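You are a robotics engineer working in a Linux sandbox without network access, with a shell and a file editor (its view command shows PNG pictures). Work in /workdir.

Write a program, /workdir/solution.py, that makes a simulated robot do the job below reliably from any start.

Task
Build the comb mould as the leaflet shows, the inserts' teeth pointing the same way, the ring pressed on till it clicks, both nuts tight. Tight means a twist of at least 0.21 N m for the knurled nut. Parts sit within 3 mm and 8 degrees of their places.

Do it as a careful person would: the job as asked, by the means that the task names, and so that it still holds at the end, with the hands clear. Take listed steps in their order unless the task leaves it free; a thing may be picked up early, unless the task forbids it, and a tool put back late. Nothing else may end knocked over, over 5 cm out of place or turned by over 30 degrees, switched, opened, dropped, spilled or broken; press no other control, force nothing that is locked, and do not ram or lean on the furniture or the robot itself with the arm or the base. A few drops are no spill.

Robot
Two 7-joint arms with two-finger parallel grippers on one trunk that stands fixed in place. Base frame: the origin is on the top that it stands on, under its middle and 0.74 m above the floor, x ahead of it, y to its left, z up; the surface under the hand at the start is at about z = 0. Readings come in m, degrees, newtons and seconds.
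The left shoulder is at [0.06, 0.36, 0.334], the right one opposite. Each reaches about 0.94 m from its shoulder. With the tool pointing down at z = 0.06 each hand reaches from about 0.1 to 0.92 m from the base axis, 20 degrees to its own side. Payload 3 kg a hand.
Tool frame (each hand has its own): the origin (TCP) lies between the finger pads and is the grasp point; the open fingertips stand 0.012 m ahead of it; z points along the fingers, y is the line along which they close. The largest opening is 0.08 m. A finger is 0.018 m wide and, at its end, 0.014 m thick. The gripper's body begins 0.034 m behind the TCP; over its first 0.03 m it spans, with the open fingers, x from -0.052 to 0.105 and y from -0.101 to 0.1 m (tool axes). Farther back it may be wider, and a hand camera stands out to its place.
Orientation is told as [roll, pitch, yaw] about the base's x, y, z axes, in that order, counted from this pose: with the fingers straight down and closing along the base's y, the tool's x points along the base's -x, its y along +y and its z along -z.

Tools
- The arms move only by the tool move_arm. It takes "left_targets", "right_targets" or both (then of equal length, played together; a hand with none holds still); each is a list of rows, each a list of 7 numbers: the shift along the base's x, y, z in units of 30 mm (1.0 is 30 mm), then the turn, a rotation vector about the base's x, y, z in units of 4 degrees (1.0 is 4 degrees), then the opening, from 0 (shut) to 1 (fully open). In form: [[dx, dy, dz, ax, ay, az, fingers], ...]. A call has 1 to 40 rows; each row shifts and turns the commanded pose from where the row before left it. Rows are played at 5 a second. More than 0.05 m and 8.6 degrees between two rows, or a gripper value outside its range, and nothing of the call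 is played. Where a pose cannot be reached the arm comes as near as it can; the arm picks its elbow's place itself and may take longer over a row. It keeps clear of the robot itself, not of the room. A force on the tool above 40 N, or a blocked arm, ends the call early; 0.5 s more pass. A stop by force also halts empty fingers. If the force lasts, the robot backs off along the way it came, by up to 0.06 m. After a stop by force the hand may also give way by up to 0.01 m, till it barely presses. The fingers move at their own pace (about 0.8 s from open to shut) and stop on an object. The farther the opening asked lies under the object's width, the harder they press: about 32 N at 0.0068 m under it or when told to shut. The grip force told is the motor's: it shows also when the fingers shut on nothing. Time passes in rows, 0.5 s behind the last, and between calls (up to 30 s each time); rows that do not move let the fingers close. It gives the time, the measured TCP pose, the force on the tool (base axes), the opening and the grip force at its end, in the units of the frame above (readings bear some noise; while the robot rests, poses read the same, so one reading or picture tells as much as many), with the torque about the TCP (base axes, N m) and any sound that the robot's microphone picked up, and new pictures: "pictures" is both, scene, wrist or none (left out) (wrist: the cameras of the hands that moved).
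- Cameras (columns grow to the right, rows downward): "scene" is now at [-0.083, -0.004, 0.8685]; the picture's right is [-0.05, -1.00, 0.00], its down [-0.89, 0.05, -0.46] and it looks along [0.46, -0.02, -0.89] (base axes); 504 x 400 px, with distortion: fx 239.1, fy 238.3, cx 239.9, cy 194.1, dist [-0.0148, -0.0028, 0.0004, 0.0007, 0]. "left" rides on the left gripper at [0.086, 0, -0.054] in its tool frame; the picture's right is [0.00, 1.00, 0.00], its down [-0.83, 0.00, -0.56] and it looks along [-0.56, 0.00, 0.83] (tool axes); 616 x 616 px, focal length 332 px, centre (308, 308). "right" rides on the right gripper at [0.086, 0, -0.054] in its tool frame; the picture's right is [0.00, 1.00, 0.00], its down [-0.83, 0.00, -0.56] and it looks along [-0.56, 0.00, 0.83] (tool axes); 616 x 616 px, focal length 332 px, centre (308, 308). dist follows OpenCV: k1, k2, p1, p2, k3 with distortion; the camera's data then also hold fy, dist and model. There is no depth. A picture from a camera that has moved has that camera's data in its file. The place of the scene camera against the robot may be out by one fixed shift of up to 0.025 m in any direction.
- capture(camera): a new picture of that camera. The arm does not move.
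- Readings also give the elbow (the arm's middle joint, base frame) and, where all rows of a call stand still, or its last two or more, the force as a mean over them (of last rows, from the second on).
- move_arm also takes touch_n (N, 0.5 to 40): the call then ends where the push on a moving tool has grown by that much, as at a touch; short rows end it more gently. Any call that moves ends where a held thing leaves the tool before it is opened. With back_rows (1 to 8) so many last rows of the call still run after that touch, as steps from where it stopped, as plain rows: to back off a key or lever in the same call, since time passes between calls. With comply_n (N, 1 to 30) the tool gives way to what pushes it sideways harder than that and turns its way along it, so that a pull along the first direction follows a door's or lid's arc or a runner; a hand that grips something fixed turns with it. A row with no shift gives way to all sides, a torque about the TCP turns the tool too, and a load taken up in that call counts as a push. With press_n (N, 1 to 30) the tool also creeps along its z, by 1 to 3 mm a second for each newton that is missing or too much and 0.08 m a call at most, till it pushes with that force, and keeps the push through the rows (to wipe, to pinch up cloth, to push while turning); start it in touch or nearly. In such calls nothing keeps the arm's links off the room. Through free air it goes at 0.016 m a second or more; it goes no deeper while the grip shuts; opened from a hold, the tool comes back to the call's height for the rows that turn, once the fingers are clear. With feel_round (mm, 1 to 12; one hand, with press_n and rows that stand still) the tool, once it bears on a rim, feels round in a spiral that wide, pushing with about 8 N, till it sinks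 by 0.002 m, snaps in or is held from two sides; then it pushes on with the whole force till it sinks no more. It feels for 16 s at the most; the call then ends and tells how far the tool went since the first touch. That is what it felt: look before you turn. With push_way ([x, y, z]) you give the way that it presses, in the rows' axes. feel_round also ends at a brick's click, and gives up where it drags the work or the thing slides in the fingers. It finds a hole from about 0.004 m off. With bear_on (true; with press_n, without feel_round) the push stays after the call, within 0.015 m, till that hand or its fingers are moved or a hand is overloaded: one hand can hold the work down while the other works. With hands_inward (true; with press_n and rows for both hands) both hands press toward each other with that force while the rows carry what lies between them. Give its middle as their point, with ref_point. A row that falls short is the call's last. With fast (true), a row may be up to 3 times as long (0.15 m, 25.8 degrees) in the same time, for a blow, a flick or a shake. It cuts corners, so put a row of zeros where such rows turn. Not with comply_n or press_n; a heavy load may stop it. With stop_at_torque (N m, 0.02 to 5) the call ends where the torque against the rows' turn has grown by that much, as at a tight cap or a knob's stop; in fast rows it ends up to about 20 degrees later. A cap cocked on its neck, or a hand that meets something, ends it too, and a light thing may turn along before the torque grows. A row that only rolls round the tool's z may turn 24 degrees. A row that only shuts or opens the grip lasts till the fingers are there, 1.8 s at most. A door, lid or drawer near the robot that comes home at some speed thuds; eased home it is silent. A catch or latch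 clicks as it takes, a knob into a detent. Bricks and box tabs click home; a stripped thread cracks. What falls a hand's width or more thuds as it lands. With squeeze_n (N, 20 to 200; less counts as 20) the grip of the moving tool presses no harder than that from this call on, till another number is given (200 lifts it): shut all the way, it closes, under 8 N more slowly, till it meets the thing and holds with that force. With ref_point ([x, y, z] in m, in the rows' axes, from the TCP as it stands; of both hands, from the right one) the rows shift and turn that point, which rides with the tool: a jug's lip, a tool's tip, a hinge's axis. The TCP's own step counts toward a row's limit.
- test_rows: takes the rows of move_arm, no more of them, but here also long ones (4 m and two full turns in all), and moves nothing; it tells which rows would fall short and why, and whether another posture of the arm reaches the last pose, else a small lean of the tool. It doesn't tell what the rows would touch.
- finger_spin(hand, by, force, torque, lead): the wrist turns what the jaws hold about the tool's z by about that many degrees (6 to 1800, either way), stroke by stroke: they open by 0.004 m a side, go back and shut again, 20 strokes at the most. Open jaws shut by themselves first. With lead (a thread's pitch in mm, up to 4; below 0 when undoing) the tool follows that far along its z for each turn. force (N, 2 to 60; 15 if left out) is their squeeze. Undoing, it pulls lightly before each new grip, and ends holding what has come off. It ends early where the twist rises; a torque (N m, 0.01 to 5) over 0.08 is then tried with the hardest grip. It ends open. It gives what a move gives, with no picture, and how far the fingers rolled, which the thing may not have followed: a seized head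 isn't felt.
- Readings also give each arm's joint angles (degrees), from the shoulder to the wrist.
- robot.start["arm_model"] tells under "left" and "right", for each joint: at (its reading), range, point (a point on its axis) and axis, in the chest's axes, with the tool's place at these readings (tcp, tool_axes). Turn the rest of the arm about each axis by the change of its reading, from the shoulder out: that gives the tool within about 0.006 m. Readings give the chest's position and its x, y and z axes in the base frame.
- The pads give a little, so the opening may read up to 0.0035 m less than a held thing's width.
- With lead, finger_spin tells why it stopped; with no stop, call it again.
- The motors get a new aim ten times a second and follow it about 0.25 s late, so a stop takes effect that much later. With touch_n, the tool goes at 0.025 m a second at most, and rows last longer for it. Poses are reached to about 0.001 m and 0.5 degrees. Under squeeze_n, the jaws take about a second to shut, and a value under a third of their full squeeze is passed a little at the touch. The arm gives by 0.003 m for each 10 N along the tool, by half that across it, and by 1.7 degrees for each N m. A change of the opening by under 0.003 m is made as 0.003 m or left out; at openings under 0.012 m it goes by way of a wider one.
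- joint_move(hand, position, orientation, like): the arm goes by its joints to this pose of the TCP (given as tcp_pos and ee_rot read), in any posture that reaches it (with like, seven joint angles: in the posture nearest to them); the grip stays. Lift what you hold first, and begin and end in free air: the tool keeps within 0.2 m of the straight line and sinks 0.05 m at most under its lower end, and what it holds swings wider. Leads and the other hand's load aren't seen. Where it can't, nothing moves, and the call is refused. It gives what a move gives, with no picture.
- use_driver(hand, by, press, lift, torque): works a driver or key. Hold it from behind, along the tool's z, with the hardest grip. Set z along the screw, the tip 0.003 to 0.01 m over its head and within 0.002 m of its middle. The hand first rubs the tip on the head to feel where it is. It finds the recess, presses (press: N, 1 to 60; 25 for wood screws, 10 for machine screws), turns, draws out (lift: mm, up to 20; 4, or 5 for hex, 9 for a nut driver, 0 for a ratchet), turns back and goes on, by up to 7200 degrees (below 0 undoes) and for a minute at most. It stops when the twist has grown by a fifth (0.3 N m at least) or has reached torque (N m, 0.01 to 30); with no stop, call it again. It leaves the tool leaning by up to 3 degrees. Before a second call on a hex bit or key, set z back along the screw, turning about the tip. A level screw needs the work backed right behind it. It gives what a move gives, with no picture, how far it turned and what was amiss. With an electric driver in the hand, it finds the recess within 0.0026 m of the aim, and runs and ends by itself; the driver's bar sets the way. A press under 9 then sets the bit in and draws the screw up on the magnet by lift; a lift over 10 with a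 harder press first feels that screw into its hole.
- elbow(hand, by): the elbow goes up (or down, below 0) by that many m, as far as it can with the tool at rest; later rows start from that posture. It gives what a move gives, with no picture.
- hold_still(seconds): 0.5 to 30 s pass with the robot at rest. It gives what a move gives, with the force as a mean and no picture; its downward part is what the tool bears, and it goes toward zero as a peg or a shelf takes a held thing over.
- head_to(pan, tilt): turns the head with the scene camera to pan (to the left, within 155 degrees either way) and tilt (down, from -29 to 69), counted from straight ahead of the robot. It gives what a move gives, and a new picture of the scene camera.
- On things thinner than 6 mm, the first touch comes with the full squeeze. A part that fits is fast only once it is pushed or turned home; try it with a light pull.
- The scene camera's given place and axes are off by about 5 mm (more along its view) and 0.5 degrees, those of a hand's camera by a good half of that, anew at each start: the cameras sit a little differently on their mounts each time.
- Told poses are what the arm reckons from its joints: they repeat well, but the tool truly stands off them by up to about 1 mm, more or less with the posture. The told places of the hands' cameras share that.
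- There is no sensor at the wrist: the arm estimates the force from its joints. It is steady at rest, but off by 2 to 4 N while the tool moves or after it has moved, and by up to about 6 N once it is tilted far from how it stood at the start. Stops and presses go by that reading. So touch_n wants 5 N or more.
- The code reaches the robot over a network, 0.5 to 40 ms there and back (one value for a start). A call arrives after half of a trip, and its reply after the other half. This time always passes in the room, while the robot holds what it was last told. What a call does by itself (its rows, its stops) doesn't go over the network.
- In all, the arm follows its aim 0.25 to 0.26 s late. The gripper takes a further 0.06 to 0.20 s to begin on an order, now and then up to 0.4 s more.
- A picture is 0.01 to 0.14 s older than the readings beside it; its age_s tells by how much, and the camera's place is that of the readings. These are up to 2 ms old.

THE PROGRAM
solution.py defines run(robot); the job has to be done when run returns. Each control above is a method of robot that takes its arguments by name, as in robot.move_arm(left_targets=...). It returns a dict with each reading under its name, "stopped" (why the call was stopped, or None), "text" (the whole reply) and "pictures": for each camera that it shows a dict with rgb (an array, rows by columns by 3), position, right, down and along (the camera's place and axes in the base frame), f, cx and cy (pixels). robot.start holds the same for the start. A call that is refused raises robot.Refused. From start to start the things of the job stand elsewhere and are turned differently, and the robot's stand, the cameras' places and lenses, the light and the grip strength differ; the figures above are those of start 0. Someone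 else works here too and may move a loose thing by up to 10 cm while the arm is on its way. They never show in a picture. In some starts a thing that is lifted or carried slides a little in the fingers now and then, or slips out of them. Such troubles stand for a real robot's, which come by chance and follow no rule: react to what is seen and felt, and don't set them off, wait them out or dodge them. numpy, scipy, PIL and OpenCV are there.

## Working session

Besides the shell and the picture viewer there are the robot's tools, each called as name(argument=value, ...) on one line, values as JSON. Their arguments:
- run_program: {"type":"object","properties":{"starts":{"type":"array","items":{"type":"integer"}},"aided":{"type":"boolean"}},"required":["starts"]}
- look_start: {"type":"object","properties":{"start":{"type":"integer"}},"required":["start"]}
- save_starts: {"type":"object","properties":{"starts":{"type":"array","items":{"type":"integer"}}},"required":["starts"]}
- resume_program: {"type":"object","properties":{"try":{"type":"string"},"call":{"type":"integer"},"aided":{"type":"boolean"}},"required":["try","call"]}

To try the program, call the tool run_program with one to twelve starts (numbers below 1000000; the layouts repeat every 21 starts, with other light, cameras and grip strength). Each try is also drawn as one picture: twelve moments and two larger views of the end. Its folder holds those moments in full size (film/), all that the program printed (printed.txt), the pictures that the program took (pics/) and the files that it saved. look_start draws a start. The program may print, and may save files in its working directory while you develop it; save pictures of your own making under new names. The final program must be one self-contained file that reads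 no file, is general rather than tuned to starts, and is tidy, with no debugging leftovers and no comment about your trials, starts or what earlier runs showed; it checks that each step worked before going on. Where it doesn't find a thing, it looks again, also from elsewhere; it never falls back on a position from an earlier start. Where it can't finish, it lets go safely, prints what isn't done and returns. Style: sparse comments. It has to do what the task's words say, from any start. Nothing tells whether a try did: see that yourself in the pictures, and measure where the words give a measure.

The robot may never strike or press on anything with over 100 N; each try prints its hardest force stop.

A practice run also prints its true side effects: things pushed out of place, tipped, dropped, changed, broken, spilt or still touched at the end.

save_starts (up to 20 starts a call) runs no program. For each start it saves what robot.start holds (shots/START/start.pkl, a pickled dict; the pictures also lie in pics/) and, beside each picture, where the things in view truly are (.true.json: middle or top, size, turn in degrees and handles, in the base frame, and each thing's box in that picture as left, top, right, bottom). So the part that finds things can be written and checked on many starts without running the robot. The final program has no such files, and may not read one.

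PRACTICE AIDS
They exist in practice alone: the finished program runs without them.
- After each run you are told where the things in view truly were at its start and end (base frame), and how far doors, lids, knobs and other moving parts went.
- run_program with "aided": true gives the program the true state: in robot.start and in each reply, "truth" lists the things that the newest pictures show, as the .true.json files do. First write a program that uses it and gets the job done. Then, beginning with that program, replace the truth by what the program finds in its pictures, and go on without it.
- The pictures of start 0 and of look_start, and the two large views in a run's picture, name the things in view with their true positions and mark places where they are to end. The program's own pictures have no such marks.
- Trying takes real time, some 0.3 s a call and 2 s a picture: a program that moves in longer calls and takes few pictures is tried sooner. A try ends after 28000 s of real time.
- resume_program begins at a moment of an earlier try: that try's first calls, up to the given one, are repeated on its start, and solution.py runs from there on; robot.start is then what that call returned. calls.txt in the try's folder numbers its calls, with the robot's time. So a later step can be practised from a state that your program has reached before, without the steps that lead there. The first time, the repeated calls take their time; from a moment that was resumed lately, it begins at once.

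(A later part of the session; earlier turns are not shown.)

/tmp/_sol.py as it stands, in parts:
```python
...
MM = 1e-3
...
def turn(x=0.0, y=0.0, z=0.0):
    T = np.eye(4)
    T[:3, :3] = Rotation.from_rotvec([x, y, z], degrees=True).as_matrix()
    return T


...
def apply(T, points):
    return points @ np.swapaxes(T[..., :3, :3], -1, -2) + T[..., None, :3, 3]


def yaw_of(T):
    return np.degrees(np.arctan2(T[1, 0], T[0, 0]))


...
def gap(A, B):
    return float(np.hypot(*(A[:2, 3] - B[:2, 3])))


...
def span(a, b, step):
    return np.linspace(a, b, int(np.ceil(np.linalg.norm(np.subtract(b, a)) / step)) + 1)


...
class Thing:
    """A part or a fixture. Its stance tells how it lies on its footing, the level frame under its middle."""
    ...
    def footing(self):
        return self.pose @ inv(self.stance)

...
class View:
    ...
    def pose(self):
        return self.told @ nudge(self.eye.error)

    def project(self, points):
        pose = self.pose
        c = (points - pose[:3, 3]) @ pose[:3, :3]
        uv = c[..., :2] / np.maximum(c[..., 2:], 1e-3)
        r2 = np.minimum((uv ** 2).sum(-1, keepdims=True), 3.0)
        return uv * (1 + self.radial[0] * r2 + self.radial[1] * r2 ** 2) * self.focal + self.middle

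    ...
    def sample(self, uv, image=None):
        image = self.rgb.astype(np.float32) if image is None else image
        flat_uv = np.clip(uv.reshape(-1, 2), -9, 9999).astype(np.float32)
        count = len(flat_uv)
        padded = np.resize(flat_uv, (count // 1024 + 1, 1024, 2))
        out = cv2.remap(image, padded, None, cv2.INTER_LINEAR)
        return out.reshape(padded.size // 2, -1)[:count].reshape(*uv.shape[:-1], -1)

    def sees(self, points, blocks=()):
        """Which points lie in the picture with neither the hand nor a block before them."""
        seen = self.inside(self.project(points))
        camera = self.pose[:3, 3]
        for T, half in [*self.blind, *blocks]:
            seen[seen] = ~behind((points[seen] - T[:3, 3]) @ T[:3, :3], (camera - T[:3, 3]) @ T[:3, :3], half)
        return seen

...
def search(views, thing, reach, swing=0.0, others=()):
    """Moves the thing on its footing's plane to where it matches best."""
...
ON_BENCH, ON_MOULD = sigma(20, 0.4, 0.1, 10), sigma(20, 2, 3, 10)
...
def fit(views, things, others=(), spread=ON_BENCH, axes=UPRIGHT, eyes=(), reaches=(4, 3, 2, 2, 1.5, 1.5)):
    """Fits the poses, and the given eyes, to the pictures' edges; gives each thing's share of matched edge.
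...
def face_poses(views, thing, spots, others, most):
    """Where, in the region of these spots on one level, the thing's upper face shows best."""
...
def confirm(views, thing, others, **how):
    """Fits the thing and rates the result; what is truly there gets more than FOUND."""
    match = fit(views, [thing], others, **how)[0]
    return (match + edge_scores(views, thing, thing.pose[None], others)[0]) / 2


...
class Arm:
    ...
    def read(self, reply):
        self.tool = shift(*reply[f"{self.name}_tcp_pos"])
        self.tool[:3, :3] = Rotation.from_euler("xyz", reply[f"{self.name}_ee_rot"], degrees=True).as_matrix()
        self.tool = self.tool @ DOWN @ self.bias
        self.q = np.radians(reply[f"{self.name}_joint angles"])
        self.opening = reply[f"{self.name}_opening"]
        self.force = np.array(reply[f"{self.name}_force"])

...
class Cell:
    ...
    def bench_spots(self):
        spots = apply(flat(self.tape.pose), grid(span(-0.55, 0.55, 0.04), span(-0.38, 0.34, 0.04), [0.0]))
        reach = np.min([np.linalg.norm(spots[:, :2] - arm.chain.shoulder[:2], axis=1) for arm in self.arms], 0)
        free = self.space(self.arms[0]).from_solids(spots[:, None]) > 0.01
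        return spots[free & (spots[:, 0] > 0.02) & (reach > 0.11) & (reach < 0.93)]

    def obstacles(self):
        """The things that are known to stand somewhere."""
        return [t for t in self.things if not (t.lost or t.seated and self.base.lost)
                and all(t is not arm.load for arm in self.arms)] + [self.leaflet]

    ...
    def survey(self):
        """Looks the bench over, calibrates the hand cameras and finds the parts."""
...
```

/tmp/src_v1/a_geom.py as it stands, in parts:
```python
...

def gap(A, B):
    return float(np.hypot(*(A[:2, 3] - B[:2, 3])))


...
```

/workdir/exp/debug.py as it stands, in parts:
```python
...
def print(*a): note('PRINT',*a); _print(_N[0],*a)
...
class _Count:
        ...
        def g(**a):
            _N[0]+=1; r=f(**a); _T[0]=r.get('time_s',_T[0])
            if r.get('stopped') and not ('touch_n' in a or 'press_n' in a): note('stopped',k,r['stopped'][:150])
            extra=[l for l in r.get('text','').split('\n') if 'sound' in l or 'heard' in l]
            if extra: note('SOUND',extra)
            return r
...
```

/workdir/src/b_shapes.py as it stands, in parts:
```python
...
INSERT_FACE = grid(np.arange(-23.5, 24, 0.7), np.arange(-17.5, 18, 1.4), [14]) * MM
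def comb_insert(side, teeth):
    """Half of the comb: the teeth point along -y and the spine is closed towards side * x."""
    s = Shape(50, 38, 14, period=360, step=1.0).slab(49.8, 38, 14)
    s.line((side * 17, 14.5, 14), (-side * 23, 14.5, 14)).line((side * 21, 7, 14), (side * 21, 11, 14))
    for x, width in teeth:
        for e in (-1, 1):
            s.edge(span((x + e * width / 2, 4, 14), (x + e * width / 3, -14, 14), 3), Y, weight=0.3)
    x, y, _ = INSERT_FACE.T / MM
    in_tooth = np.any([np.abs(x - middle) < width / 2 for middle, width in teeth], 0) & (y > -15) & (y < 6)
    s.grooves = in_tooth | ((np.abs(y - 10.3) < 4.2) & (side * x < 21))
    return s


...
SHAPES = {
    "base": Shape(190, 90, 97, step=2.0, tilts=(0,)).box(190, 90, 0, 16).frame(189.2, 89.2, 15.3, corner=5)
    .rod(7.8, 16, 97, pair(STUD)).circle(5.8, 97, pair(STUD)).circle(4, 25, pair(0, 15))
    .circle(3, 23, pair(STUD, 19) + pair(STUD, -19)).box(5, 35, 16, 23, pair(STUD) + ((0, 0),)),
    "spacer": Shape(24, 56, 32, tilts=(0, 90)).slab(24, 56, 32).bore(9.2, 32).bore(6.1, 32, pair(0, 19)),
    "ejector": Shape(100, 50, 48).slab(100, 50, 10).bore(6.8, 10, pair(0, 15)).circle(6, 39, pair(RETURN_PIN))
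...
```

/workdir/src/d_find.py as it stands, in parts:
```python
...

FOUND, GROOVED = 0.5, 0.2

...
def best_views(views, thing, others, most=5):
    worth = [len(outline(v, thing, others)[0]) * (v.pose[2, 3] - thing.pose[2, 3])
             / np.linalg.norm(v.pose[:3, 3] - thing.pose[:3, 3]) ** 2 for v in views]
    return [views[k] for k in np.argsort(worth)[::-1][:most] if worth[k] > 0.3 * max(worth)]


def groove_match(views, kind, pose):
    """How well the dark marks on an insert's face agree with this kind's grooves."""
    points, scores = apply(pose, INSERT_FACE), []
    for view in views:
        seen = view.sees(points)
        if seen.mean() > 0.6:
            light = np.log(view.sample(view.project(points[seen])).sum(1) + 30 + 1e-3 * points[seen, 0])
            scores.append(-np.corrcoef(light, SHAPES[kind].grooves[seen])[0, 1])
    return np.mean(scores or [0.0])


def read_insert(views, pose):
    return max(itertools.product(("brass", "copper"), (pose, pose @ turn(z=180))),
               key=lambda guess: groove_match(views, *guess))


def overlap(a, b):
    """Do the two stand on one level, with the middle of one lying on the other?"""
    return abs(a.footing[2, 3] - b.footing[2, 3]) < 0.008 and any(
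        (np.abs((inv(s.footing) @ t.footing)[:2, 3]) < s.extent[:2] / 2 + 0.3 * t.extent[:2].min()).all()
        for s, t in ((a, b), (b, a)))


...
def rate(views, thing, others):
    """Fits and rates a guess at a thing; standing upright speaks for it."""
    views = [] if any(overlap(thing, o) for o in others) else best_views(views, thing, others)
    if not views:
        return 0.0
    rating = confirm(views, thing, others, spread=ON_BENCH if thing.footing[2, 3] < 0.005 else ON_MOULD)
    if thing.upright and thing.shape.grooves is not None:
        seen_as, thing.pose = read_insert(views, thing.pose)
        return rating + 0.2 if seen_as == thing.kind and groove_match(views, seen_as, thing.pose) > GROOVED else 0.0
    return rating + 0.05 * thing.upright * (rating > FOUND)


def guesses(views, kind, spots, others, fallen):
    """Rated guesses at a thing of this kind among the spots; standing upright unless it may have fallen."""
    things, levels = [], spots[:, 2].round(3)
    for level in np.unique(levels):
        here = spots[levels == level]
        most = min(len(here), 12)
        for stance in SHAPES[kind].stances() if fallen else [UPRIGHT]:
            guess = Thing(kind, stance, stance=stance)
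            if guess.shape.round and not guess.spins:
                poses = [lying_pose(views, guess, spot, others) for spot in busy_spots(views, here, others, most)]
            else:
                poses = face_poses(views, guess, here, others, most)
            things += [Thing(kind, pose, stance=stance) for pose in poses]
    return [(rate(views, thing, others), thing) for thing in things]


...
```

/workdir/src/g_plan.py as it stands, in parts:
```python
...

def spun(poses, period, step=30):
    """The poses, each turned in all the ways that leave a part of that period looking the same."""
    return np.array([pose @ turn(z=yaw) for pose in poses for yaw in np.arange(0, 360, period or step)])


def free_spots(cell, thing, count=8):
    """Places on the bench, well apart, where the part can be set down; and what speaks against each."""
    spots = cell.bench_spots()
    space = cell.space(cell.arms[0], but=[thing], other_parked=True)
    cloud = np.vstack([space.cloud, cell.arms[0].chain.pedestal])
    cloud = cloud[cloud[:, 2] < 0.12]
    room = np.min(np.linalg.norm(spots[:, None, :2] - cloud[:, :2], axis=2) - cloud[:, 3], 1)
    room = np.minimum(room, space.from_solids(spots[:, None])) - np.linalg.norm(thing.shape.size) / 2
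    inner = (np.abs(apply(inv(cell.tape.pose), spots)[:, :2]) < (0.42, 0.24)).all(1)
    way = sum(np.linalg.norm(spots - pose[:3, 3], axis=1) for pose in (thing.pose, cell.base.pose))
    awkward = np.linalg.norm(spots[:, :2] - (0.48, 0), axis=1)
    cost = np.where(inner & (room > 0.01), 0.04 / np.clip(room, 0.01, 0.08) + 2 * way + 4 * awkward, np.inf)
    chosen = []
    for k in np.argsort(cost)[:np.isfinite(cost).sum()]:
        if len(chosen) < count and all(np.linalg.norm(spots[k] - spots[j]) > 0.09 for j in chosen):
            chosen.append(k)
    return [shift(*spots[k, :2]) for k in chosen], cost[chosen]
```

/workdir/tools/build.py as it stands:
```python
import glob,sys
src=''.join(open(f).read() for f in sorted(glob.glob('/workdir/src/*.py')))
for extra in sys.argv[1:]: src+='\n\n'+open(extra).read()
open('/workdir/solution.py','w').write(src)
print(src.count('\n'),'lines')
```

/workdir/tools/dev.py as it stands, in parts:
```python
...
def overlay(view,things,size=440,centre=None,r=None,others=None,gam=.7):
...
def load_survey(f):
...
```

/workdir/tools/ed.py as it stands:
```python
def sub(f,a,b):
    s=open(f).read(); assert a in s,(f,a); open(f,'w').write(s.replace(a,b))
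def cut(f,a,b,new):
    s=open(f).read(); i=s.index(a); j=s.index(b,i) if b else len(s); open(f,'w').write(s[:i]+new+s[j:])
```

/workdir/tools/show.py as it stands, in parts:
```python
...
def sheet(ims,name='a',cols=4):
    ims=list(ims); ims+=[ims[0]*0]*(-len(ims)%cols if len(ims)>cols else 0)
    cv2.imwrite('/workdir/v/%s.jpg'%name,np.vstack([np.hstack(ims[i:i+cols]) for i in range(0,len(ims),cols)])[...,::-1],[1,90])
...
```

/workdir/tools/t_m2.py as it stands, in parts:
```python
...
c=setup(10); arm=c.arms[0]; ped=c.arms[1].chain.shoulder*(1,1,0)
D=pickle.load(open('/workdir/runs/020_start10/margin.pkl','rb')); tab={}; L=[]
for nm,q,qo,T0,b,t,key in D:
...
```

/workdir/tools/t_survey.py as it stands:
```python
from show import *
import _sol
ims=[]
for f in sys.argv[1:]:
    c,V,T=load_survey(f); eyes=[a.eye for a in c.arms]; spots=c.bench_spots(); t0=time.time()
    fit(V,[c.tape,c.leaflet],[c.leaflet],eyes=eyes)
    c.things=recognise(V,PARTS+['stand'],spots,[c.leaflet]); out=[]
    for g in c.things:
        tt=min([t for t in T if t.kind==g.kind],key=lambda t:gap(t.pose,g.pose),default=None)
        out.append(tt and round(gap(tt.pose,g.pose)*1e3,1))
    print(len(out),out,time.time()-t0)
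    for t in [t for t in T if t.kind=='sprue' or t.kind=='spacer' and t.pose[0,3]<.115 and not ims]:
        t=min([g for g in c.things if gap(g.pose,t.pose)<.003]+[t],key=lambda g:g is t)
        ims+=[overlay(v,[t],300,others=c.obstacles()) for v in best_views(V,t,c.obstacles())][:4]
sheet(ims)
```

View /workdir/v/a.jpg

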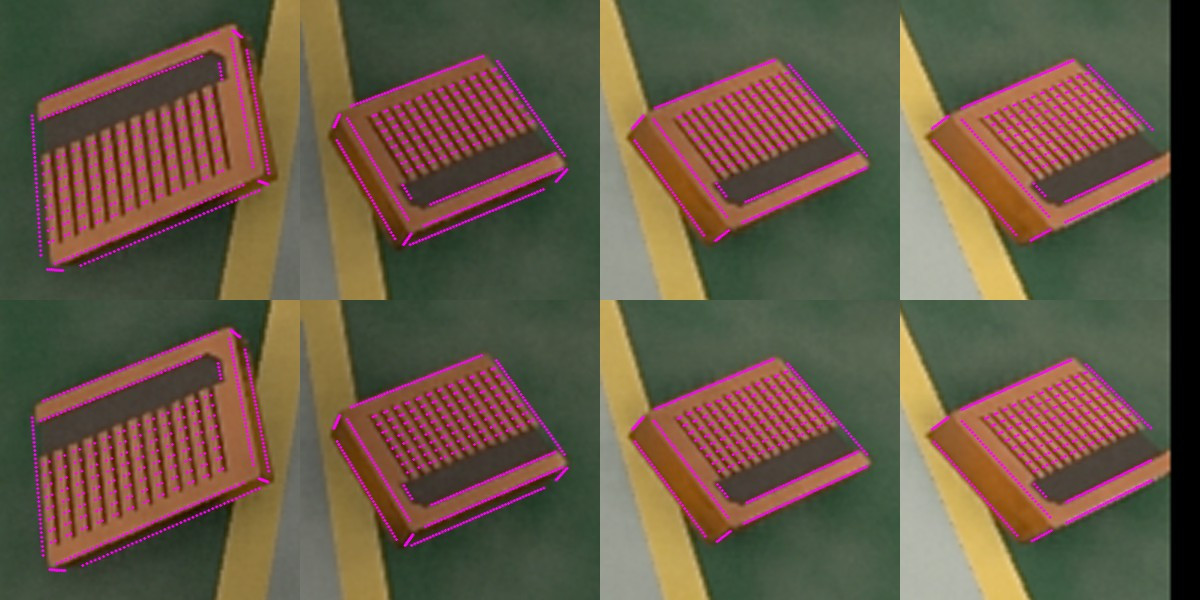

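```bash
cd /workdir; python - <<'E'
import sys; sys.path.insert(0,'tools')
from ed import *
f='src/b_shapes.py'
cut(f,"    for x, width in teeth:\n","    x, y, _ = INSERT_FACE","")
f='src/d_find.py'
sub(f,"FOUND, GROOVED = 0.5, 0.2","FOUND, GROOVED = 0.5, 0.4")
cut(f,"    points, scores = apply(pose, INSERT_FACE), []","def read_insert","""    points, scores = apply(pose, INSERT_FACE + span(-1.5, 1.5, 0.5)[:, None, None] * X * MM), []
    for view in views:
        seen = view.sees(points[3])
        if seen.mean() > 0.6:
            light = np.log(view.sample(view.project(points[:, seen])).sum(2) + 30 + 1e-3 * points[:, seen, 0])
            scores.append(-np.corrcoef(light, SHAPES[kind].grooves[seen])[-1, :-1].min())
    return np.mean(scores or [0.0])


""")
cut(f,"    if thing.upright and thing.shape.grooves is not None:","def guesses","""    if rating > FOUND and thing.upright and thing.shape.grooves is not None:
        seen_as, thing.pose = read_insert(views, thing.pose)
        return rating + 0.2 if seen_as == thing.kind and groove_match(views, seen_as, thing.pose) > GROOVED else 0.0
    return rating + 0.05 * thing.upright * (rating > FOUND)


""")
sub('tools/t_survey.py',"    print(len(out)","    for g in c.things:\n        if g.shape.grooves is not None: print(g.kind,[round(float(groove_match(best_views(V,g,c.obstacles()),k,p)),2) for k in ('brass','copper') for p in (g.pose,g.pose@turn(z=180))])\n    print(len(out)")
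E
cd tools; NOTE=1 python t_survey.py ../runs/009_start0/survey.pkl ../runs/009_start13/survey.pkl | cut -c1-200 | grep -E "brass|copper|^1"
```

```text
recognise brass [('+', 1.08, 0, [302, -280, 0]), ('', 0.45, 0, [745, 27, 0]), ('', 0.45, 0, [373, -223, -1])]
recognise copper [('+', 1.09, 0, [143, 201, 0]), ('', 0.45, 0, [373, -223, -1]), ('', 0.43, 0, [739, 35, 0])]
copper [0.54, 0.14, 0.86, 0.2]
brass [0.89, 0.04, 0.5, 0.16]
17 [0.6, 0.1, 1.0, 0.5, 0.2, 0.2, 0.8, 0.2, 0.6, 1.0, 0.9, 0.8, 0.7, 0.3, 0.2, 0.4, 1.0] 25.918587684631348
recognise brass [('+', 0.98, 0, [124, 126, 0]), ('', 0.46, 0, [326, -239, -1]), ('', 0.42, 0, [381, -271, 0])]
recognise copper [('', 0.43, 0, [324, -237, -1]), ('', 0.41, 0, [381, -272, 0]), ('', 0.41, 0, [590, -320, 0])]
brass [0.82, -0.03, 0.5, 0.08]
16 [1.1, 0.8, 1.0, 0.2, 1.0, 0.8, 0.9, 0.7, 0.5, 0.9, 0.8, 0.3, 0.3, 1.1, 1.2, 0.8] 28.331220149993896
```

```bash
cd /workdir/tools; python - <<'E'
from show import *
c,V,T=load_survey('../runs/009_start13/survey.pkl'); eyes=[a.eye for a in c.arms]; spots=c.bench_spots()
fit(V,[c.tape,c.leaflet],[c.leaflet],eyes=eyes)
t=[t for t in T if t.kind=='copper'][0]; print(t.pose[:2,3]*1e3,yaw_of(t.pose))
g=Thing('copper',np.eye(4)); ims=[]
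for p in face_poses(V,g,spots,[c.leaflet],3):
    th=Thing('copper',p); print(p[:2,3]*1e3,yaw_of(p))
    if gap(p,t.pose)<.02:
        W=best_views(V,th,[c.leaflet]); ims+=[overlay(v,[th],300) for v in W][:4]
        print(confirm(W,th,[c.leaflet]),th.pose[:2,3]*1e3,yaw_of(th.pose),[round(float(groove_match(W,k,p)),2) for k in ('brass','copper') for p in (th.pose,th.pose@turn(z=180))])
        ims+=[overlay(v,[th],300) for v in W][:4]
sheet(ims)
E
```

```text
[287.  55.] -165.0
[287.74  57.2 ] 14.11764705882353
0.6647890510665061 [286.09  58.15] 15.125706745640457 [-0.15, 0.04, -0.11, 0.12]
[123.74 129.2 ] 141.1764705882353
[ 589.74 -320.8 ] 47.05882352941177
```

View /workdir/v/a.jpg

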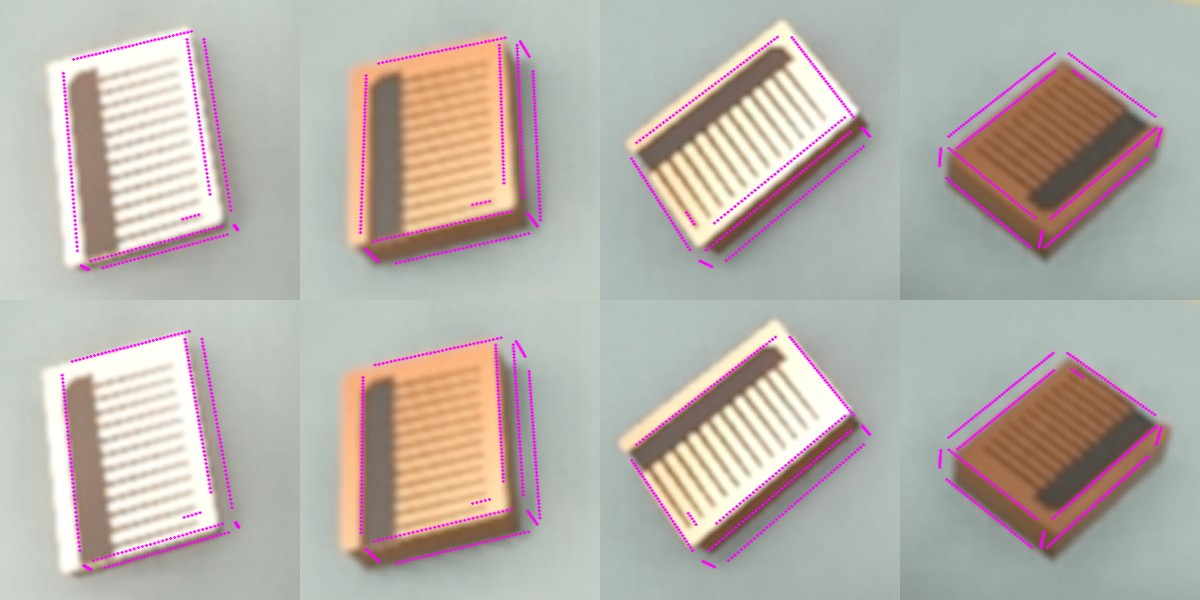

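```bash
cd /workdir; python - <<'E'
import sys; sys.path.insert(0,'tools')
from ed import *
f='src/d_find.py'
cut(f,"def read_insert","def overlap","")
cut(f,"    rating = confirm(views, thing, others, spread=ON_BENCH if","def guesses","""    search(views, thing, 0.005, 0, others)
    rating = confirm(views, thing, others, spread=ON_BENCH if thing.footing[2, 3] < 0.005 else ON_MOULD)
    if rating > FOUND and thing.upright and thing.kind in INSERTS:
        match = {kind: groove_match(views, kind, thing.pose) for kind in INSERTS}
        return rating + 0.2 if match[thing.kind] == max(match.values()) > GROOVED else 0.0
    return rating + 0.05 * thing.upright * (rating > FOUND)


""")
sub(f,"FOUND, GROOVED = 0.5, 0.4","FOUND, GROOVED = 0.5, 0.4\nINSERTS = (\"brass\", \"copper\")")
sub(f,"""                poses = face_poses(views, guess, here, others, most)
""","""                poses = face_poses(views, guess, here, others, most)
            if guess.upright and kind in INSERTS:
                poses = spun(poses, 180)
""")
s=open('src/g_plan.py').read(); i=s.index('def spun'); j=s.index('def free_spots'); sp=s[i:j]; open('src/g_plan.py','w').write(s[:i]+s[j:])
sub('src/a_geom.py','def gap(',sp+'def gap(')
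E
cd tools; NOTE=1 python t_survey.py ../runs/009_start0/survey.pkl ../runs/009_start13/survey.pkl | cut -c1-200 | grep -E "brass|copper|^1|spr"
```

```text
recognise brass [('+', 1.08, 0, [302, -280, 0]), ('', 0.45, 0, [745, 27, 0]), ('', 0.45, 0, [235, 117, 0])]
recognise copper [('+', 1.09, 0, [143, 201, 0]), ('', 0.46, 0, [367, 118, 1]), ('', 0.46, 0, [738, 35, 0])]
recognise sprue [('+', 0.68, 0, [624, -64, 0]), ('', 0.43, 0, [520, -74, 0]), ('', 0.32, 0, [412, -119, 0])]
recognise spring [('+', 0.88, 0, [519, -74, 0]), ('+', 0.8, 0, [329, -48, 0]), ('', 0.57, 0, [624, -65, 0]), ('', 0.42, 0, [57, 270, 0])]
copper [0.54, 0.14, 0.86, 0.2]
brass [0.89, 0.04, 0.5, 0.16]
17 [0.6, 0.1, 1.0, 0.5, 0.2, 0.2, 0.8, 0.2, 0.6, 1.0, 0.9, 0.8, 0.7, 0.3, 0.2, 0.4, 1.0] 26.46453857421875
recognise brass [('+', 0.98, 0, [124, 126, 0]), ('', 0.47, 0, [379, -270, -1]), ('', 0.46, 0, [326, -239, -1])]
recognise copper [('+', 1.01, 0, [287, 53, 0]), ('', 0.49, 0, [383, -272, -1]), ('', 0.48, 0, [380, -270, -2])]
recognise sprue [('+', 0.65, 0, [646, -179, 0]), ('', 0.44, 0, [513, -67, 0]), ('', 0.3, 0, [644, -408, 0])]
recognise spring [('+', 0.87, 0, [515, -66, 0]), ('+', 0.78, 0, [200, 55, 0]), ('', 0.49, 0, [424, -190, 0]), ('', 0.44, 0, [477, -148, 0])]
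copper [0.55, 0.08, 0.73, 0.1]
brass [0.82, -0.03, 0.5, 0.08]
17 [1.3, 1.1, 0.8, 1.0, 0.2, 1.0, 0.8, 0.6, 0.9, 0.5, 0.9, 0.8, 0.3, 0.3, 1.1, 1.2, 0.8] 36.541412115097046
```

```bash
cd /workdir; cat > tools/sum.py <<'E'
# sum.py RUNPREFIX: compact digest of notes
import sys,glob,re
for run in sorted(glob.glob('/workdir/runs/'+sys.argv[1]+'*')):
    try: L=open(run+'/notes.txt').read().split('\n')
    except FileNotFoundError: print(run,'no notes'); continue
    print('#####',run.split('/')[-1],L[-2].split()[:2])
    for l in L:
        if re.search(r'PRINT|SLIP|refused|stopped|SEAT False|felt|shove|SOUND.*(thud|crack)|grip \S+ \[',l): print(' ',l[:int(sys.argv[2]) if len(sys.argv)>2 else 130].replace('PRINT Trying again:','!'))
E
python tools/build.py exp/debug.py
```

```text
1976 lines
```

run_program(starts=[0,10,1,5])

```text
start 0: the program ran to its end; ended at 1270 s after 676 calls; force stops 0; side effects: none; picture: runs/021_start0/film.png
truly, at the start (base frame, m): mould base middle [0.519, 0.04, 0.049], turned -178.0 degrees; ejector plate middle [0.407, -0.223, 0.024], turned -178.0 degrees; spacer block middle [0.211, -0.082, 0.016], turned -74.0 degrees; return spring middle [0.52, -0.074, 0.011], turned 135.0 degrees; spacer block middle [0.109, 0.061, 0.016], turned 150.0 degrees; cavity plate middle [0.302, 0.121, 0.008], turned -180.0 degrees; brass comb insert middle [0.303, -0.28, 0.007], turned -52.0 degrees; copper comb insert middle [0.143, 0.202, 0.007], turned -67.0 degrees; guide bush middle [0.782, -0.06, 0.007], turned 174.0 degrees; top plate middle [0.74, 0.259, 0.01], turned 100.0 degrees; sprue bush middle [0.625, -0.064, 0.012], turned 4.0 degrees; locating ring middle [0.858, -0.048, 0.006], turned 21.0 degrees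; knurled nut middle [0.819, 0.053, 0.008], turned 150.0 degrees; knurled nut middle [0.41, -0.114, 0.008], turned -156.0 degrees; leaflet middle [0.432, 0.293, 0.133], turned 1.0 degrees; bush stand middle [0.745, 0.035, 0.007], turned 0.0 degrees
truly, at the end (base frame, m): mould base middle [0.517, 0.039, 0.049], turned -178.0 degrees; ejector plate middle [0.518, 0.039, 0.04], turned -179.0 degrees; spacer block middle [0.452, 0.037, 0.032], turned 2.0 degrees; spacer block middle [0.583, 0.041, 0.032], turned -177.0 degrees; cavity plate middle [0.518, 0.038, 0.056], turned 2.0 degrees; top plate middle [0.517, 0.04, 0.074], turned -178.0 degrees; sprue bush middle [0.517, 0.04, 0.084], turned 142.0 degrees; locating ring middle [0.517, 0.04, 0.09], turned -18.0 degrees; knurled nut middle [0.583, 0.041, 0.092], turned 175.0 degrees; knurled nut middle [0.451, 0.037, 0.092], turned 97.0 degrees
676 The mould is built.
done ['sta'] []
real s 1237

start 10: the program ran to its end; ended at 1270 s after 695 calls; force stops 0; side effects: none; picture: runs/021_start10/film.png
truly, at the start (base frame, m): mould base middle [0.302, 0.137, 0.049], turned -43.0 degrees; ejector plate middle [0.456, 0.264, 0.024], turned 60.0 degrees; spacer block middle [0.534, 0.182, 0.016], turned -168.0 degrees; return spring middle [0.506, 0.077, 0.011], turned 158.0 degrees; spacer block middle [0.452, 0.473, 0.016], turned 38.0 degrees; return spring middle [0.415, 0.352, 0.011], turned 104.0 degrees; cavity plate middle [0.665, 0.312, 0.008], turned -106.0 degrees; brass comb insert middle [0.345, 0.395, 0.007], turned 106.0 degrees; copper comb insert middle [0.614, 0.466, 0.007], turned 2.0 degrees; guide bush middle [0.34, -0.248, 0.007], turned 133.0 degrees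; guide bush middle [0.401, 0.018, 0.007], turned -162.0 degrees; top plate middle [0.249, -0.153, 0.01], turned -132.0 degrees; sprue bush middle [0.214, -0.043, 0.012], turned 5.0 degrees; locating ring middle [0.149, -0.277, 0.006], turned 123.0 degrees; knurled nut middle [0.269, -0.01, 0.008], turned 118.0 degrees; knurled nut middle [0.179, 0.113, 0.008], turned -140.0 degrees
truly, at the end (base frame, m): mould base middle [0.302, 0.137, 0.049], turned -43.0 degrees; ejector plate middle [0.302, 0.137, 0.04], turned 137.0 degrees; spacer block middle [0.254, 0.182, 0.032], turned -43.0 degrees; spacer block middle [0.351, 0.092, 0.032], turned 136.0 degrees; cavity plate middle [0.303, 0.137, 0.056], turned -43.0 degrees; top plate middle [0.303, 0.137, 0.074], turned -43.0 degrees; locating ring middle [0.303, 0.137, 0.09], turned 33.0 degrees; knurled nut middle [0.254, 0.182, 0.092], turned 57.0 degrees; knurled nut middle [0.35, 0.091, 0.092], turned -140.0 degrees
109 Trying again: the spacer slipped out.
517 Trying again: the sprue slipped out.
695 The mould is built.
done ['sta'] []
real s 1210

start 1: the program ran to its end; ended at 1407 s after 789 calls; force stops 0; side effects: none; picture: runs/021_start1/film.png
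truly, at the start (base frame, m): mould base middle [0.493, 0.016, 0.049], turned -91.0 degrees; ejector plate middle [0.197, -0.231, 0.024], turned -110.0 degrees; spacer block middle [0.171, 0.084, 0.016], turned 0.0 degrees; return spring middle [0.603, -0.048, 0.011], turned -18.0 degrees; spacer block middle [0.381, -0.09, 0.016], turned -105.0 degrees; return spring middle [0.625, 0.069, 0.011], turned -111.0 degrees; cavity plate middle [0.315, 0.012, 0.008], turned -14.0 degrees; brass comb insert middle [0.506, -0.211, 0.007], turned -122.0 degrees; copper comb insert middle [0.249, -0.131, 0.007], turned 174.0 degrees; guide bush middle [0.635, 0.118, 0.007], turned 82.0 degrees; guide bush middle [0.477, 0.194, 0.007], turned 87.0 degrees; top plate middle [0.815, 0.302, 0.01], turned 39.0 degrees; sprue bush middle [0.85, 0.003, 0.012], turned -11.0 degrees; locating ring middle [0.841, 0.099, 0.006], turned 152.0 degrees; knurled nut middle [0.712, 0.037, 0.008], turned -25.0 degrees; knurled nut middle [0.753, -0.073, 0.008], turned 35.0 degrees
truly, at the end (base frame, m): mould base middle [0.492, 0.016, 0.049], turned -91.0 degrees; ejector plate middle [0.492, 0.016, 0.04], turned -91.0 degrees; spacer block middle [0.491, -0.05, 0.032], turned -91.0 degrees; spacer block middle [0.493, 0.082, 0.032], turned 89.0 degrees; cavity plate middle [0.492, 0.016, 0.056], turned -91.0 degrees; top plate middle [0.493, 0.016, 0.074], turned 89.0 degrees; sprue bush middle [0.493, 0.015, 0.084], turned -57.0 degrees; locating ring middle [0.493, 0.016, 0.09], turned -107.0 degrees; knurled nut middle [0.493, 0.082, 0.092], turned -180.0 degrees; knurled nut middle [0.491, -0.05, 0.092], turned 176.0 degrees
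431 Trying again: the bush doesn't go down to its seat.
485 Trying again: the top slipped out.
608 Trying again: the ring slipped out.
711 Trying again: the left arm was stopped.
712 Trying again: the left arm was stopped.
713 Trying again: the left arm was stopped.
789 The mould is built.
done ['sta'] []
real s 1464

start 5: the program ran to its end; ended at 1219 s after 656 calls; force stops 0; side effects: none; picture: runs/021_start5/film.png
truly, at the start (base frame, m): mould base middle [0.442, 0.053, 0.049], turned -8.0 degrees; ejector plate middle [0.256, -0.044, 0.024], turned 76.0 degrees; spacer block middle [0.337, -0.064, 0.016], turned -81.0 degrees; return spring middle [0.646, -0.058, 0.011], turned 98.0 degrees; spacer block middle [0.169, 0.228, 0.016], turned -171.0 degrees; return spring middle [0.399, -0.233, 0.011], turned 39.0 degrees; cavity plate middle [0.237, 0.083, 0.008], turned -12.0 degrees; brass comb insert middle [0.519, -0.07, 0.007], turned 174.0 degrees; copper comb insert middle [0.083, -0.101, 0.007], turned 23.0 degrees; guide bush middle [0.72, -0.124, 0.007], turned -86.0 degrees; guide bush middle [0.457, -0.141, 0.007], turned -125.0 degrees; top plate middle [0.802, 0.121, 0.01], turned 170.0 degrees; sprue bush middle [0.727, -0.057, 0.012], turned -72.0 degrees; locating ring middle [0.581, -0.213, 0.006], turned 60.0 degrees; knurled nut middle [0.619, 0.134, 0.008], turned 101.0 degrees; knurled nut middle [0.597, -0.043, 0.008], turned 165.0 degrees
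truly, at the end (base frame, m): mould base middle [0.442, 0.052, 0.049], turned -8.0 degrees; ejector plate middle [0.442, 0.052, 0.04], turned -7.0 degrees; spacer block middle [0.377, 0.062, 0.032], turned -8.0 degrees; spacer block middle [0.507, 0.043, 0.032], turned 172.0 degrees; cavity plate middle [0.442, 0.051, 0.056], turned 172.0 degrees; top plate middle [0.442, 0.053, 0.074], turned -8.0 degrees; sprue bush middle [0.442, 0.053, 0.084], turned 103.0 degrees; locating ring middle [0.442, 0.053, 0.09], turned -14.0 degrees; knurled nut middle [0.377, 0.061, 0.092], turned 124.0 degrees; knurled nut middle [0.507, 0.042, 0.092], turned 74.0 degrees
195 Trying again: the spring isn't where it was.
656 The mould is built.
done ['sta'] []
real s 1200
```

```bash
cd /workdir; cp -r src /tmp/src_v2; python tools/sum.py 021 150
```

```text
##### 021_start0 ['676', '1270s']
  83 142s felt [ 0.   0.3 -0.8] ): it sank and bears again, or i
  114 197s felt [-2.5 -0.7 -0.9] 
  604 947s stopped finger_spin the twist at the wrist rose to the torque asked for
  664 1257s stopped finger_spin the twist at the wrist rose to the torque asked for
  676 1270s PRINT The mould is built.
##### 021_start1 ['789', '1407s']
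  89 151s felt [-1.5  0.2 -0. ] ): it sank and bears again, or i
  152 228s grip 0.88 [0.  2.  2.5] (-0.5 -0.0 2.0|-0.0 3.2 0.1)
  162 239s grip 0.82 [-1.5  4.   2.5] (-1.2 0.0 3.4|0.0 3.5 -0.1)
  276 362s grip 0.90 [-3.  1.  0.] (-3.0 -0.0 1.2|-0.1 0.0 -0.1)
  292 384s felt [-0.4 -0.3  0.3] : it sank and bears again, or is
  392 494s felt [-0.2 -0.8  0.5] : it sank and bears again, or is
  425 535s felt [0.6 1.  2.4] ): it sank and bears again, or i
  427 543s felt [0.6 0.7 2.3] ): it sank and bears again, or i
  429 550s felt [0.4 0.6 2.4] ): it sank and bears again, or i
  431 558s felt [-0.4  0.7  2.3] ): it sank and bears again, or i
  431 558s ! the bush doesn't go down to its seat.
  485 624s stopped move_arm stopped in row 4 (left hand): the held thing left the tool; the commanded pose is now the measured one
  485 624s SLIP at [820.4 294.   45.6] in base [-286.8  320.    45.7] 624
  485 624s ! the top slipped out.
  493 635s SEAT False (286.4 -320.7 -64.0|0.0 0.1 -49.2)
  608 785s stopped move_arm stopped in row 4 (left hand): the held thing left the tool; the commanded pose is now the measured one
  608 785s SLIP at [840.8  98.2  45. ] in base [-91.  346.2  44.9] 785
  608 785s ! the ring slipped out.
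  660 880s felt [ 0.7 -0.9  0.7] 
  696 988s stopped finger_spin the arm was blocked (forearm on something outside); the commanded pose is now the measured one
  698 1006s stopped finger_spin the arm was blocked (forearm on something outside); the commanded pose is now the measured one
  700 1023s stopped finger_spin the arm was blocked (forearm on something outside); the commanded pose is now the measured one
  702 1040s stopped finger_spin the arm was blocked (forearm on something outside); the commanded pose is now the measured one
  704 1058s stopped finger_spin the arm was blocked (forearm on something outside); the commanded pose is now the measured one
  706 1076s stopped finger_spin the arm was blocked (forearm on something outside); the commanded pose is now the measured one
  708 1094s stopped finger_spin the arm was blocked (forearm on something outside); the commanded pose is now the measured one
  711 1097s stopped move_arm stopped in row 2 (left hand): the arm was blocked; the commanded pose is now the measured one
  711 1097s ! the left arm was stopped.
  712 1098s stopped move_arm stopped in row 3 (left hand): the arm was blocked; the commanded pose is now the measured one
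  712 1098s ! the left arm was stopped.
  713 1099s stopped move_arm stopped in row 1 (left hand): the arm was blocked; the commanded pose is now the measured one
  713 1099s ! the left arm was stopped.
  738 1171s stopped finger_spin the twist at the wrist rose to the torque asked for
  777 1394s stopped finger_spin the twist at the wrist rose to the torque asked for
  789 1407s PRINT The mould is built.
##### 021_start10 ['695', '1270s']
  109 172s stopped joint_move stopped (left hand): the held thing left the tool; the commanded pose is now the measured one
  109 172s SLIP at [454.4 369.8  64.5] in base [-49.  273.7  65.1] 172
  109 172s ! the spacer slipped out.
  120 186s SEAT False (139.7 -296.4 -15.0|0.0 -0.0 -88.4)
  144 226s felt [0.2 0.4 0.2] : it sank and bears again, or is
  246 345s grip 0.47 [-1.   9.5  0. ] (-1.3 0.1 9.7|0.1 0.4 0.0)
  517 676s stopped move_arm stopped in row 4 (right hand): the held thing left the tool; the commanded pose is now the measured one
  517 676s SLIP at [213.8 -44.2  43.8] in base [  59.5 -193.3   43.7] 676
  517 676s ! the sprue slipped out.
  528 694s SEAT False (59.9 -193.0 -73.5|-0.0 -0.0 42.9)
  647 1050s stopped finger_spin the twist at the wrist rose to the torque asked for
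  684 1257s stopped finger_spin the twist at the wrist rose to the torque asked for
  695 1270s PRINT The mould is built.
##### 021_start5 ['656', '1219s']
  88 151s felt [-0.5 -0.9 -0.4] ): it sank and bears again, or i
  195 287s ! the spring isn't where it was.
  208 307s SEAT False (252.6 -139.2 -25.9|-0.0 -0.0 9.5)
  233 359s felt [-0.6 -2.8 11.3] 
  301 442s felt [ 0.8 -1.  28.3] ): it sank and bears again, or i
  303 449s felt [ 0.9 -1.4 28. ] ): it sank and bears again, or i
  305 460s felt [ 0.9 -2.3 20.7] ): it sank and bears again, or i
  307 466s felt [ 1.  -2.8 -0.1] ): it sank and bears again, or i
  438 640s felt [-0.3 -0.8 -0.3] ): it sank and bears again, or i
  606 1002s stopped finger_spin the twist at the wrist rose to the torque asked for
  644 1206s stopped finger_spin the twist at the wrist rose to the torque asked for
  656 1219s PRINT The mould is built.
```

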